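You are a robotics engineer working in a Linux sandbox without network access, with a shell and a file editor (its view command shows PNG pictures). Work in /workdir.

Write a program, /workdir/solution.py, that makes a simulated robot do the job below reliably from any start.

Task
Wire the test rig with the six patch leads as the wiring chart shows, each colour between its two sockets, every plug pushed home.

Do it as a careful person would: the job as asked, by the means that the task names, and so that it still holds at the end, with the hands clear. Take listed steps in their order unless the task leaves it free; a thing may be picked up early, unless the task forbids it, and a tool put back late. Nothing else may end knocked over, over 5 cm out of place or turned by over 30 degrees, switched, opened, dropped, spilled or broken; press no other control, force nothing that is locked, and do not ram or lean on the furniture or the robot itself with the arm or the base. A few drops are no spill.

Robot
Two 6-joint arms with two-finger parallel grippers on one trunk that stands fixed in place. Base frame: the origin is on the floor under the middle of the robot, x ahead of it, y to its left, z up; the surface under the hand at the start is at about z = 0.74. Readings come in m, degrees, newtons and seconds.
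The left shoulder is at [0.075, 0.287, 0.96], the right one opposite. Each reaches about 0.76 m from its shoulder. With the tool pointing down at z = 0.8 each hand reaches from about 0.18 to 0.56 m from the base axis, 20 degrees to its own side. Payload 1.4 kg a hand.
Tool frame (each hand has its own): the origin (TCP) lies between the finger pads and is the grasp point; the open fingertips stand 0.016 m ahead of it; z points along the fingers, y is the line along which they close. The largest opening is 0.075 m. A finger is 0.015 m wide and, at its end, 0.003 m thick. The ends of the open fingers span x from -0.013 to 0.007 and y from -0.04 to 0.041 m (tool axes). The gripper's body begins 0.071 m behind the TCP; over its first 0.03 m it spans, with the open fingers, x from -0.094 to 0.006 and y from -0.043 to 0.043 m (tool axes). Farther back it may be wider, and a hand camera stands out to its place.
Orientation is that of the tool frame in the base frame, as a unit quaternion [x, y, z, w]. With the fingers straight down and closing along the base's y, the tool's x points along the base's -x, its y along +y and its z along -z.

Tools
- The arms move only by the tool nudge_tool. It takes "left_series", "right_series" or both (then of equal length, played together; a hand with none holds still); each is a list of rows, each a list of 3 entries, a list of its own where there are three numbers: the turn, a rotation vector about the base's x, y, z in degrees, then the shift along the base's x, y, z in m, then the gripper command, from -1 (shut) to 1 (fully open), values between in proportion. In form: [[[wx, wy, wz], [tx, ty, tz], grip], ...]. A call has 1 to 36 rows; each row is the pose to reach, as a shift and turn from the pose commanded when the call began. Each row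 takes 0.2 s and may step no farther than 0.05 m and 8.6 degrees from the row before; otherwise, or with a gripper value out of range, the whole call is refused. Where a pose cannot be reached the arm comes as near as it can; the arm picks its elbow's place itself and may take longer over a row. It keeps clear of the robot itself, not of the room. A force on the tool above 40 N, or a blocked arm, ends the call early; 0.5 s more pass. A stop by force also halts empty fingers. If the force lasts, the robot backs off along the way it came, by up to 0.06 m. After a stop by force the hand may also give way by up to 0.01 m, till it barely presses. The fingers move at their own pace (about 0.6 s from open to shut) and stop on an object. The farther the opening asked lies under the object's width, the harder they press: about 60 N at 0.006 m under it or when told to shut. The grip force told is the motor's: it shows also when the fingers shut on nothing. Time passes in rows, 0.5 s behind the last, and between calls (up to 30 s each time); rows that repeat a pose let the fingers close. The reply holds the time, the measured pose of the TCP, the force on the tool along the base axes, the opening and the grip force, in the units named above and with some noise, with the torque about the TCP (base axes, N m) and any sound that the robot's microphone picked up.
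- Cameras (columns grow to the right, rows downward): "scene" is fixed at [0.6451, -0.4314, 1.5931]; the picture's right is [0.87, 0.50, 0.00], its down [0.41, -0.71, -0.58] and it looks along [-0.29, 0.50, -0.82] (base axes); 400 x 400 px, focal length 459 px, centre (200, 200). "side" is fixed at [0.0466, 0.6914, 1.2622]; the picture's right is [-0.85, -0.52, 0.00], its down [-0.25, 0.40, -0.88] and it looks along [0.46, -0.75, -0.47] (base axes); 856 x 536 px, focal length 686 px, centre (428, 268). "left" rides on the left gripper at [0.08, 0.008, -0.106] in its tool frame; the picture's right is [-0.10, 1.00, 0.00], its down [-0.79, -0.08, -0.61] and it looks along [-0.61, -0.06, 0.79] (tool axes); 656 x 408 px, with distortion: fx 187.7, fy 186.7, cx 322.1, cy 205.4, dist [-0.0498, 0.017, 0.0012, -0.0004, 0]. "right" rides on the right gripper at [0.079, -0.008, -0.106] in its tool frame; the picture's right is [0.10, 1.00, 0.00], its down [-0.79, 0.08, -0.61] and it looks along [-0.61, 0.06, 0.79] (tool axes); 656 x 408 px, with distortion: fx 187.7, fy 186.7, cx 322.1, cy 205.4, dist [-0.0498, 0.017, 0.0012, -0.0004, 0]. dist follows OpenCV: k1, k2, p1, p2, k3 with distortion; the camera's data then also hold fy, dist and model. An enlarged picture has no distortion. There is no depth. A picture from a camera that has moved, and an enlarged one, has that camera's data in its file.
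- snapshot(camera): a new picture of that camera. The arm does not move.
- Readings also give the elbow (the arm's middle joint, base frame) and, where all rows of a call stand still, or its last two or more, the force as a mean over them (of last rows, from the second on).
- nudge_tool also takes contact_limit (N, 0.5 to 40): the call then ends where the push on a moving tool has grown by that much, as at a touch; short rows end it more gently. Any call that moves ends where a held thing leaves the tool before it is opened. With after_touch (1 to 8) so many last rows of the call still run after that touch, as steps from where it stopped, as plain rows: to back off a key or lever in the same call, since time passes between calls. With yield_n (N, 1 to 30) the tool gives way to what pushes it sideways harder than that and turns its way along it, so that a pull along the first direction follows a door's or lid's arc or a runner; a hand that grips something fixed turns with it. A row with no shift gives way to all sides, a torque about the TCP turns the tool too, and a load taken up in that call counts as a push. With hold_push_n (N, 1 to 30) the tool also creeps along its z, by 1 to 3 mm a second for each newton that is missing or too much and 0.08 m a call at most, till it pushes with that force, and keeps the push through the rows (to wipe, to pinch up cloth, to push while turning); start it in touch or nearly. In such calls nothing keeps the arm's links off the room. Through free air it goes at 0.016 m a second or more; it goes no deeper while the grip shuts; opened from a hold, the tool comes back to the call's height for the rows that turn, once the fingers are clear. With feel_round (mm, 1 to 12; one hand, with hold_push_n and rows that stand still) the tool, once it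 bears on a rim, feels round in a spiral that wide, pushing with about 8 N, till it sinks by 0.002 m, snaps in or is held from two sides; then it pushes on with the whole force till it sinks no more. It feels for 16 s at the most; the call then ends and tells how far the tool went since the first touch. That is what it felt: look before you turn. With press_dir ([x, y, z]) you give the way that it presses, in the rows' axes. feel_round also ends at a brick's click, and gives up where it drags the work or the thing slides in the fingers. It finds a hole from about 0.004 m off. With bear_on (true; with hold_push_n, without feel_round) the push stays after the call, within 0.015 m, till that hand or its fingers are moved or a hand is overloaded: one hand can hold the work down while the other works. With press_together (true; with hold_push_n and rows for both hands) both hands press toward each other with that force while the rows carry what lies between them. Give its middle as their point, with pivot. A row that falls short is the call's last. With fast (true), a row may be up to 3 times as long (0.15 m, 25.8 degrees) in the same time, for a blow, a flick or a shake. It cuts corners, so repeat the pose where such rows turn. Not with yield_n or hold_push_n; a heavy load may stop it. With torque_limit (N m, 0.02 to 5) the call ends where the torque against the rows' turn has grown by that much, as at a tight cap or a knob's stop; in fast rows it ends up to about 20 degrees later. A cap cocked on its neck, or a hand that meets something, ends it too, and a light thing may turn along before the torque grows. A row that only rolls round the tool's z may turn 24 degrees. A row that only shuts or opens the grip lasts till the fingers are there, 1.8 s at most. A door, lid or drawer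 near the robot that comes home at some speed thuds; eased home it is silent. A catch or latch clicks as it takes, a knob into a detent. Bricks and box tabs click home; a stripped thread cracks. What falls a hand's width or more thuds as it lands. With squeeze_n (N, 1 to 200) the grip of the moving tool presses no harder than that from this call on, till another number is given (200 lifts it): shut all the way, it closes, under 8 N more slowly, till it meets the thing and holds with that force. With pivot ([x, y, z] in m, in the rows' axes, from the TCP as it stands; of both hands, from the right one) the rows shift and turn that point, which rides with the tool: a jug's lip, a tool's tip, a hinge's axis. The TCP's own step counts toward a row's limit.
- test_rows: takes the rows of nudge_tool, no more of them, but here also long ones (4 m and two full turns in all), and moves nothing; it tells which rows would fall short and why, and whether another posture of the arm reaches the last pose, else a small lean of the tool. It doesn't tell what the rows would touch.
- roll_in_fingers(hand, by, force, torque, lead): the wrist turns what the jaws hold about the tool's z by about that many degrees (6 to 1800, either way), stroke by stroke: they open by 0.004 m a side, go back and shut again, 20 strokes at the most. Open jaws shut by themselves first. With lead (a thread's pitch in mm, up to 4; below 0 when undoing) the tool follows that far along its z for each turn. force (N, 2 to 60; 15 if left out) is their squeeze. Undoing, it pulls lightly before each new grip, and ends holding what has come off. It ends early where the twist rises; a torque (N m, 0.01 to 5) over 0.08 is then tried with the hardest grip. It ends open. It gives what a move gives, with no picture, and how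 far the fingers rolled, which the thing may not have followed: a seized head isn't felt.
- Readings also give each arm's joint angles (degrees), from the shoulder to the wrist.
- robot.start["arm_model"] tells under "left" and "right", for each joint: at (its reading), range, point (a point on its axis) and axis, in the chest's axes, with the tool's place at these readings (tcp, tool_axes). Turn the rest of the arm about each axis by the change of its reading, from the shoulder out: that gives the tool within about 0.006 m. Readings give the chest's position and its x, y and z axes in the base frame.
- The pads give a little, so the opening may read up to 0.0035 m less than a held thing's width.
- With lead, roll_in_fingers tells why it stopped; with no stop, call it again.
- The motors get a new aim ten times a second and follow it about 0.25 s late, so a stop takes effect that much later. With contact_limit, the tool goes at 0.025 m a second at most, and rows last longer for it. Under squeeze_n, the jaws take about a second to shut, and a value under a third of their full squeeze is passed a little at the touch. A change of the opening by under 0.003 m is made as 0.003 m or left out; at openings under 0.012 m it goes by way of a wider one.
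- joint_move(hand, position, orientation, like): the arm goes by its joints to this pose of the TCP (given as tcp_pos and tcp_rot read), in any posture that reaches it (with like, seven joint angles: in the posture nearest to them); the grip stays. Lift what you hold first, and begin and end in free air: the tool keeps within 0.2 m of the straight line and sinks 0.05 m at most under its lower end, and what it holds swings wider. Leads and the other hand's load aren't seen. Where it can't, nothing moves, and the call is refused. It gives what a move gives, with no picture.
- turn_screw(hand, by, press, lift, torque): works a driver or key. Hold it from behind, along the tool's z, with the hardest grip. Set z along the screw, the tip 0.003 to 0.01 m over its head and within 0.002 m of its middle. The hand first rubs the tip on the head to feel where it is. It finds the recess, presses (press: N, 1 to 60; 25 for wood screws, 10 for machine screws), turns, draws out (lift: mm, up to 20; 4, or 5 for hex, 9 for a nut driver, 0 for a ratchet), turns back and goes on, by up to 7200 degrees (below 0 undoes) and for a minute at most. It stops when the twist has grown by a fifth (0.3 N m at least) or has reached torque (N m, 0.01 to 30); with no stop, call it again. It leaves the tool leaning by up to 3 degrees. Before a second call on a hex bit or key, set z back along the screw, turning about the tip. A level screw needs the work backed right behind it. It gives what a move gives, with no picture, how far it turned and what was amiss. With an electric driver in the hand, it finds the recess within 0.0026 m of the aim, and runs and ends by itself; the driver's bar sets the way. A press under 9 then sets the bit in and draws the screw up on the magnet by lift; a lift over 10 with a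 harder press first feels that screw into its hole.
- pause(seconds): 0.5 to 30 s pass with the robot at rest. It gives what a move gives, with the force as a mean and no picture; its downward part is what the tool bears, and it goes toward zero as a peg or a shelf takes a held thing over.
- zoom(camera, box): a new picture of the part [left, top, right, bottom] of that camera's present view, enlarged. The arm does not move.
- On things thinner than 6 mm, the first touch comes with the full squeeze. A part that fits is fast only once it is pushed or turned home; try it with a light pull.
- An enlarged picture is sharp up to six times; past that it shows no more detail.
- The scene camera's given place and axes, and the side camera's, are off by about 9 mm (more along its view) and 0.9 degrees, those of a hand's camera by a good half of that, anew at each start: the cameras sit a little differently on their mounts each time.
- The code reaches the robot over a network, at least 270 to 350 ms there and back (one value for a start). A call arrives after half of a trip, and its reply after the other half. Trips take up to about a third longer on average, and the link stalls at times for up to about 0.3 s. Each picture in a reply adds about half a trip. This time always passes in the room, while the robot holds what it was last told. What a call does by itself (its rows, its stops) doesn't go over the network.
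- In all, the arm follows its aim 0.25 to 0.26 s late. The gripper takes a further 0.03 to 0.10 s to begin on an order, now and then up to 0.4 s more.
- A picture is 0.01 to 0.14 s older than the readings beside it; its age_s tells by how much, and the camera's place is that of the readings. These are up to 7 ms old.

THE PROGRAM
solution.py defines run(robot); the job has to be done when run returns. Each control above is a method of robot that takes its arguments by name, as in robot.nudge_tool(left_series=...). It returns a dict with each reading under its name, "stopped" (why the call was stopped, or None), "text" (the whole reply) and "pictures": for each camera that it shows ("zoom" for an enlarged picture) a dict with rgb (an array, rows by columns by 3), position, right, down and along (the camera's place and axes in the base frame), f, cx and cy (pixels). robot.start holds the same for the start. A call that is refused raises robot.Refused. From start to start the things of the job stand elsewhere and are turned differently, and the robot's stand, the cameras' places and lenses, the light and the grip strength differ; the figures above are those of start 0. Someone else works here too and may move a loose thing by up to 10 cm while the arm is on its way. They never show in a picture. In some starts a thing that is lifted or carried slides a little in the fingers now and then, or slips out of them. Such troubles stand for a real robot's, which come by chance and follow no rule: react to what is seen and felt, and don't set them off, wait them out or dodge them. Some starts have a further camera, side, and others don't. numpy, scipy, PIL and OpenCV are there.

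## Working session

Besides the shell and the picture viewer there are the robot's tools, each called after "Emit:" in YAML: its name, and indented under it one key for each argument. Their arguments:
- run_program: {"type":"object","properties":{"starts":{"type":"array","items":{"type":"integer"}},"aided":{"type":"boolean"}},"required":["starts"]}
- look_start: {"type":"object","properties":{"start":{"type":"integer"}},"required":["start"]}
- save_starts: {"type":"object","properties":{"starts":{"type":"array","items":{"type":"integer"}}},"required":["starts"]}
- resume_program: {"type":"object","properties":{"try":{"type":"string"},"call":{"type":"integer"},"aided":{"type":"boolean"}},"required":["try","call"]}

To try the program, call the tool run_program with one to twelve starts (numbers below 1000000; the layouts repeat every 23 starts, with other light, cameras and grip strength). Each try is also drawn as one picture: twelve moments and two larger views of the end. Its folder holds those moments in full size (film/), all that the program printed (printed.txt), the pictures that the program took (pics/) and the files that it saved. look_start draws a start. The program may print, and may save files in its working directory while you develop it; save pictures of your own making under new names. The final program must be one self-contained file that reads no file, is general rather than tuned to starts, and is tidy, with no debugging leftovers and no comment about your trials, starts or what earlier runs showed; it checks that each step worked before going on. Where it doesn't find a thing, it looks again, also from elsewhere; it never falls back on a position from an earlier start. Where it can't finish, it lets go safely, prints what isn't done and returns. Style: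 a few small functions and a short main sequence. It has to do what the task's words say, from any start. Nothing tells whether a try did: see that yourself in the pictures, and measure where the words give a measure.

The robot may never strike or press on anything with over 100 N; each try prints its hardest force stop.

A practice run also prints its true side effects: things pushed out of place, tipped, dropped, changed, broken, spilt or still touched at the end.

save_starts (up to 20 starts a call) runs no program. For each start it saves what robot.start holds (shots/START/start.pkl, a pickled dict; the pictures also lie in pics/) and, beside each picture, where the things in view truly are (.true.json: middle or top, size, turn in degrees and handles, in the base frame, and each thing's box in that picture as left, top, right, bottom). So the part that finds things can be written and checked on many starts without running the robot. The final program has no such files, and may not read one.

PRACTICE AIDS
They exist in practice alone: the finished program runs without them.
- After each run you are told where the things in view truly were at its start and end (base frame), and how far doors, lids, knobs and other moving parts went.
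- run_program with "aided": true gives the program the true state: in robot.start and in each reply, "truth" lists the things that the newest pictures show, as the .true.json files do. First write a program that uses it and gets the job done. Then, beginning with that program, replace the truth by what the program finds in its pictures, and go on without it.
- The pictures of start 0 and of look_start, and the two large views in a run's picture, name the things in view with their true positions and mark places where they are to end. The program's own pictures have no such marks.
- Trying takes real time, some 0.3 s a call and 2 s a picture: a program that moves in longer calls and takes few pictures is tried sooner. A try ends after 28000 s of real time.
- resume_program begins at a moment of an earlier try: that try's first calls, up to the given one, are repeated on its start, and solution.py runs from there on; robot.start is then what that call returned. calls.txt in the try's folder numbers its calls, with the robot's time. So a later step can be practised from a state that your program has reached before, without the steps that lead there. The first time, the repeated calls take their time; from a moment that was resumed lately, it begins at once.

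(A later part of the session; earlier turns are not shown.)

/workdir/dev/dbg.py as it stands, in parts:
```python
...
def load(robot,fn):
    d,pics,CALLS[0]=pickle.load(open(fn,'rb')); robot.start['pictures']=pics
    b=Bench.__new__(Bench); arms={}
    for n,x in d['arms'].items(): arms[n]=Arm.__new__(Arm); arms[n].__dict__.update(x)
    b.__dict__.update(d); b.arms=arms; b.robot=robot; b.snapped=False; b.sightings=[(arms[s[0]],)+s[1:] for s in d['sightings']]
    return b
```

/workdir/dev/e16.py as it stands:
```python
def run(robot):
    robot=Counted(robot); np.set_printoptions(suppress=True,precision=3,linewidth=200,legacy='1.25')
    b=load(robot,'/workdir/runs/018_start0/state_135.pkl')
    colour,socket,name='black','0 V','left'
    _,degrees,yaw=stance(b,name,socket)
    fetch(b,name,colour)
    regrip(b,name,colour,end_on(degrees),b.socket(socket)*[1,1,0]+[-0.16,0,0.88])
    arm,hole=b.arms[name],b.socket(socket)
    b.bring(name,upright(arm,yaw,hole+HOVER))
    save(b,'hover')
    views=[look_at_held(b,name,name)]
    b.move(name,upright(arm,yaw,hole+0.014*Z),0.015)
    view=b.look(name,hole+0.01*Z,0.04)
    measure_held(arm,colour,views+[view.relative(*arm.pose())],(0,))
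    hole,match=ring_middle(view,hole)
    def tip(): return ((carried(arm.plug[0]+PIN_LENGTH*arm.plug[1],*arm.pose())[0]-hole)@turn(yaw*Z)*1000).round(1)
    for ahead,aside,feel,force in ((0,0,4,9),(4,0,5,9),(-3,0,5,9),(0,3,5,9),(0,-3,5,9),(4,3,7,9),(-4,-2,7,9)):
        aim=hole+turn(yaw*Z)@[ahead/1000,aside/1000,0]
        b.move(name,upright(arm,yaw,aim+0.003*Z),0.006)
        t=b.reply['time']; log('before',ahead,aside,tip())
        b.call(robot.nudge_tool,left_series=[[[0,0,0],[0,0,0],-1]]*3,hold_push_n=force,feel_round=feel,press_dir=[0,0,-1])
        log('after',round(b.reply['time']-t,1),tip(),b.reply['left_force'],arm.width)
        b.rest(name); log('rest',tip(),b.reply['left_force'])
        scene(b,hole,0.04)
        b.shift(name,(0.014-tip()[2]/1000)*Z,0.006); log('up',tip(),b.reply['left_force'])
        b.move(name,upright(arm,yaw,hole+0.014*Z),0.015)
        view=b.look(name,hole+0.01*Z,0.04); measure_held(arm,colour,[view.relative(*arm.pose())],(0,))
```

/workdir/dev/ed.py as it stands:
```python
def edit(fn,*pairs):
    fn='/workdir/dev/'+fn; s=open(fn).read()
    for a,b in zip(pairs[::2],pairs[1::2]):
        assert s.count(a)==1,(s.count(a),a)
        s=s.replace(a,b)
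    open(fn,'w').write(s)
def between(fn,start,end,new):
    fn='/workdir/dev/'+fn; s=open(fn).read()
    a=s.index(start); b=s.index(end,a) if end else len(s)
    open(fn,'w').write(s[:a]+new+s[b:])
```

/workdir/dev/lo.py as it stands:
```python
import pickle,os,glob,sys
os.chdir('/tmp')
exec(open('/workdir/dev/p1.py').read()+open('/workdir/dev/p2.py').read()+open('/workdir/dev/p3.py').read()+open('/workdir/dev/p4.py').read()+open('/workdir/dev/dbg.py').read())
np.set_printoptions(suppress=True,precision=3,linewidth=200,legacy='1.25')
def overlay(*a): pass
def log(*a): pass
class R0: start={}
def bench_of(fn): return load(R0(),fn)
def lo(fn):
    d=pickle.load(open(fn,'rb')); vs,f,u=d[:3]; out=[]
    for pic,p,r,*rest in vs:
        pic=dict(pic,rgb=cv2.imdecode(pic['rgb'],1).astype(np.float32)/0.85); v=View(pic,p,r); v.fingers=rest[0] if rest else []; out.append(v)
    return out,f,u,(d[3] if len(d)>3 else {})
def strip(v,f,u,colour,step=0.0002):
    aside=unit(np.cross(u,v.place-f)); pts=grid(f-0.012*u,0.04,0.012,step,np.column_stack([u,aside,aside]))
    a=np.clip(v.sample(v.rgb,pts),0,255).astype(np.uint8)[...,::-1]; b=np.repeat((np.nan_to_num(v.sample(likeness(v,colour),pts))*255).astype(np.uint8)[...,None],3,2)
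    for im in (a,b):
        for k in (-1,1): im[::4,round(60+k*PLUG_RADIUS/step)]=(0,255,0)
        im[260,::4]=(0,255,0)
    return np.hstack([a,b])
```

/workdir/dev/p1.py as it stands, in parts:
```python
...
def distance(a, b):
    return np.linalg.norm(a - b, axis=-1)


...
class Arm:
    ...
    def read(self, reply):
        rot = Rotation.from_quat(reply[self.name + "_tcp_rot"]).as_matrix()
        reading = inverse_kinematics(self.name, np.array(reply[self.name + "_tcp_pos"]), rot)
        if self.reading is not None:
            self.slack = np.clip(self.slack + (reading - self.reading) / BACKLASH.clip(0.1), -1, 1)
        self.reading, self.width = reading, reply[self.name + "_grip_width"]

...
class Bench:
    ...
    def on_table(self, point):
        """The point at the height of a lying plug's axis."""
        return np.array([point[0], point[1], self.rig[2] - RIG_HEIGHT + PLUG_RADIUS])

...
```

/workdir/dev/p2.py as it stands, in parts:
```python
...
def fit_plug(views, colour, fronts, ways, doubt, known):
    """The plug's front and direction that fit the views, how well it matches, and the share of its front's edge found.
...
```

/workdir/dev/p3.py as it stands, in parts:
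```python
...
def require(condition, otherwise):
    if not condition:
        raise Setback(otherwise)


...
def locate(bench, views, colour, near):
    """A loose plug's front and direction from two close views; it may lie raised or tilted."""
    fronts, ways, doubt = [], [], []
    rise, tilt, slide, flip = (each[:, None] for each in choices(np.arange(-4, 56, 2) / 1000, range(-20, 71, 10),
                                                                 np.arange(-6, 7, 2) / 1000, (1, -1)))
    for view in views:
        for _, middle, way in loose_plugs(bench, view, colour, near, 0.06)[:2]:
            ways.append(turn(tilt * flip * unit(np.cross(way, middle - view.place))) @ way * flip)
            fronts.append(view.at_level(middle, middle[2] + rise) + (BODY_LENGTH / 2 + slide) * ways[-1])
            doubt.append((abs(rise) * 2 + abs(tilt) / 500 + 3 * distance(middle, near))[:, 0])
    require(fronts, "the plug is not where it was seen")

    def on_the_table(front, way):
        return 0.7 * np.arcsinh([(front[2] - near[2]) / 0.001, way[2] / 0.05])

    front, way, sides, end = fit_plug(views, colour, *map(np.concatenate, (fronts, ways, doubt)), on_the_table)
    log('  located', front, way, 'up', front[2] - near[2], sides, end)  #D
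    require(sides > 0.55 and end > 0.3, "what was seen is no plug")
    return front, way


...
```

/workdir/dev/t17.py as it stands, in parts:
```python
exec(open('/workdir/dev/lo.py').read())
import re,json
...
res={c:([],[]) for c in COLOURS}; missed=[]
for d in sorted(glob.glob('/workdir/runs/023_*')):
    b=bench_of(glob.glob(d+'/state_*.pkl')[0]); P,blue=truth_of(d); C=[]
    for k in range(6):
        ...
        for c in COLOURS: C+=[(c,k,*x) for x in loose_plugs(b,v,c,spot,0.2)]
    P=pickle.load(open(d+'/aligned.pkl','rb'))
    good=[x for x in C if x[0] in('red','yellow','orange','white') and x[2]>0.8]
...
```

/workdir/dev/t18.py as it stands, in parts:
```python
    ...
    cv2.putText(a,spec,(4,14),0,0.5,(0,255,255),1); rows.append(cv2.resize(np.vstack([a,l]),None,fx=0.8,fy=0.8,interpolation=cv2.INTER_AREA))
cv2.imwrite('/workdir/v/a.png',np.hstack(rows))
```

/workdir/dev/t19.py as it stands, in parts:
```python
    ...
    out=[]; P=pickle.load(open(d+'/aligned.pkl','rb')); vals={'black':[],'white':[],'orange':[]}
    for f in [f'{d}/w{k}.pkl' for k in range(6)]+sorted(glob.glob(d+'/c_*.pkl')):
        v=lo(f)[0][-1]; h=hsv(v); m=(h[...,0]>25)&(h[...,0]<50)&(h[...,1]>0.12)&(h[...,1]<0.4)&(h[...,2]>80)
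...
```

```bash
cd /workdir && python3 - <<'EOF'
import sys; sys.path.insert(0,'/workdir/dev')
from ed import *
edit('p3.py',"""    front, way, sides, end = fit_plug(views, colour, *map(np.concatenate, (fronts, ways, doubt)), on_the_table)
    log('  located', front, way, 'up', front[2] - near[2], sides, end)  #D
    require(sides > 0.55 and end > 0.3, "what was seen is no plug")
""","""    front, way, match, end = fit_plug(views, colour, *map(np.concatenate, (fronts, ways, doubt)), on_the_table)
    log('  located', front, way, 'up', front[2] - near[2], match, end)  #D
    require(match > 0.5 and end > 0.3, "what was seen is no plug")
""")
EOF
cat > dev/t20.py <<'EOF'
exec(open('/workdir/dev/lo.py').read())
L=[]
def log(*a): L.append(a)
ims=[]
def one(b,fn,c,near,P,tag):
    vs=lo(fn)[0]; L.clear()
    try: locate(b,vs,c,near)
    except Setback as e:
        if not L: print(tag,c,'nothing'); return
    _,f,u,_,up,m,e=L[-1]; t=[p for p in P if p[0]==c and distance(p[1],f-0.015*u)<0.02]
    t=f'dot {t[0][2]@u:.2f}' if t else '-'
    out.append(f'{c[:3]} {m:.2f} {e:.1f} up{up*1000:.0f} {t}')
    if m<0.65 or 'dot -' in t: ims.append(cv2.putText(np.hstack([strip(v,f,u,c) for v in vs])[::2,::2].copy(),f'{tag} {m:.2f}',(2,12),0,0.45,(0,255,255),1))
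for d in sorted(glob.glob('/workdir/runs/023_*')):
    b=bench_of(glob.glob(d+'/state_*.pkl')[0]); P=pickle.load(open(d+'/aligned.pkl','rb')); out=[]
    for fn in sorted(glob.glob(d+'/c_*.pkl')):
        _,mid,_,x=lo(fn); one(b,fn,x['colour'],mid,P,d[-2:])
    print(d[-2:],' | '.join(out))
b=bench_of('/workdir/runs/018_start0/state_135.pkl'); out=[]
for n,c in ((19,'black'),(25,'black'),(27,'black'),(29,'black'),(31,'black'),(33,'blue'),(39,'blue'),(43,'blue'),(45,'white'),(46,'white'),(48,'white'),(50,'white'),(52,'white'),(54,'white'),(56,'white'),(59,'white'),(61,'orange'),(65,'orange'),(69,'orange'),(73,'orange'),(77,'orange'),(99,'red'),(100,'red'),(102,'red')):
    fn=f'/workdir/runs/019_start0/o{n:03d}.pkl'; vs,f,u,_=lo(fn)
    if len(vs)==2 and f[2]>0.7: one(b,fn,c,b.on_table(f-0.015*u),[(c,f-0.015*u,u)],str(n)); out[-1:]=[f'{n}:{x}' for x in out[-1:]]
print(' | '.join(out))
ims+=[ims[0]*0]*(-len(ims)%6); cv2.imwrite('/workdir/v/a.png',np.vstack([np.hstack(ims[k:k+6]) for k in range(0,len(ims),6)]))
EOF
time python3 dev/t20.py 2>&1 | grep -v -i warn
```

```text
24 bla 0.83 0.9 up-2 dot 1.00 | blu 0.94 0.4 up2 - | ora 0.94 1.0 up-5 dot 1.00 | red 0.96 1.0 up0 dot 1.00 | whi 0.80 0.6 up0 dot 1.00 | yel 0.95 0.8 up0 dot 1.00
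28 white nothing
28 bla 0.83 0.9 up0 dot 1.00 | blu 0.96 1.0 up1 - | ora 0.96 0.5 up-1 dot 1.00 | red 0.96 1.0 up0 dot 1.00 | yel 0.99 0.7 up1 dot 1.00
35 bla 0.45 0.4 up11 - | blu 0.95 1.0 up0 - | ora 0.96 1.0 up-1 dot 1.00 | red 0.96 1.0 up-2 dot 1.00 | whi 0.91 1.0 up1 dot 1.00 | yel 0.98 0.9 up1 dot 1.00
38 black nothing
38 blu 0.83 0.5 up1 - | ora 0.96 1.0 up-1 dot 1.00 | red 0.96 1.0 up-1 dot 1.00 | whi 0.94 1.0 up0 dot 1.00 | yel 0.95 1.0 up0 dot 1.00
39 bla 0.52 0.9 up-0 - | blu 1.00 1.0 up-0 - | ora 0.96 1.0 up-1 dot 1.00 | red 0.96 1.0 up2 dot 1.00 | whi 0.85 1.0 up-0 dot 1.00 | yel 0.99 0.9 up-2 dot 1.00
42 bla 0.36 0.5 up-0 - | blu 0.94 1.0 up-0 - | ora 0.96 1.0 up0 dot 1.00 | red 0.96 1.0 up-0 dot 1.00 | whi 0.80 1.0 up-0 dot 1.00 | yel 0.92 0.6 up4 dot 1.00
53 blu 0.95 0.9 up-0 - | ora 0.95 1.0 up0 dot 1.00 | red 0.96 1.0 up0 dot 1.00 | whi 0.90 1.0 up-0 dot 1.00 | yel 0.94 0.5 up1 dot 1.00
56 black nothing
56 blu 0.96 0.9 up-1 - | ora 0.95 1.0 up-1 dot 1.00 | red 0.96 1.0 up-0 dot 1.00 | whi 0.87 1.0 up-0 dot 1.00 | yel 0.98 0.9 up-2 dot 1.00
29 black nothing
31 black nothing
50 white nothing
59 white nothing
19:bla 0.77 0.8 up-0 dot 1.00 | 25:bla 0.59 0.5 up0 dot 0.99 | 31:29:27:bla 0.40 0.5 up45 - | 33:blu 0.96 1.0 up-1 dot 1.00 | 39:blu 0.98 0.7 up-0 dot 1.00 | 43:blu 0.56 0.8 up-2 dot 1.00 | 45:whi 0.85 1.0 up1 dot 1.00 | 46:whi 0.81 0.9 up0 dot -1.00 | 50:48:whi 0.81 0.9 up1 dot 1.00 | 52:whi 0.88 1.0 up1 dot 1.00 | 54:whi 0.54 0.9 up0 dot 1.00 | 59:56:whi 0.22 0.1 up-7 dot 1.00 | 61:ora 0.96 1.0 up0 dot 1.00 | 65:ora 0.93 0.9 up-0 dot 1.00 | 69:ora 0.94 1.0 up0 dot 1.00 | 73:ora 0.94 1.0 up0 dot 1.00 | 77:ora 0.96 1.0 up1 dot 1.00 | 99:red 0.96 1.0 up-0 dot 1.00 | 100:red 0.95 0.9 up0 dot 1.00 | 102:red 0.83 0.8 up-0 dot -1.00
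real	0m38.110s
user	0m37.181s
sys	0m1.618s
```

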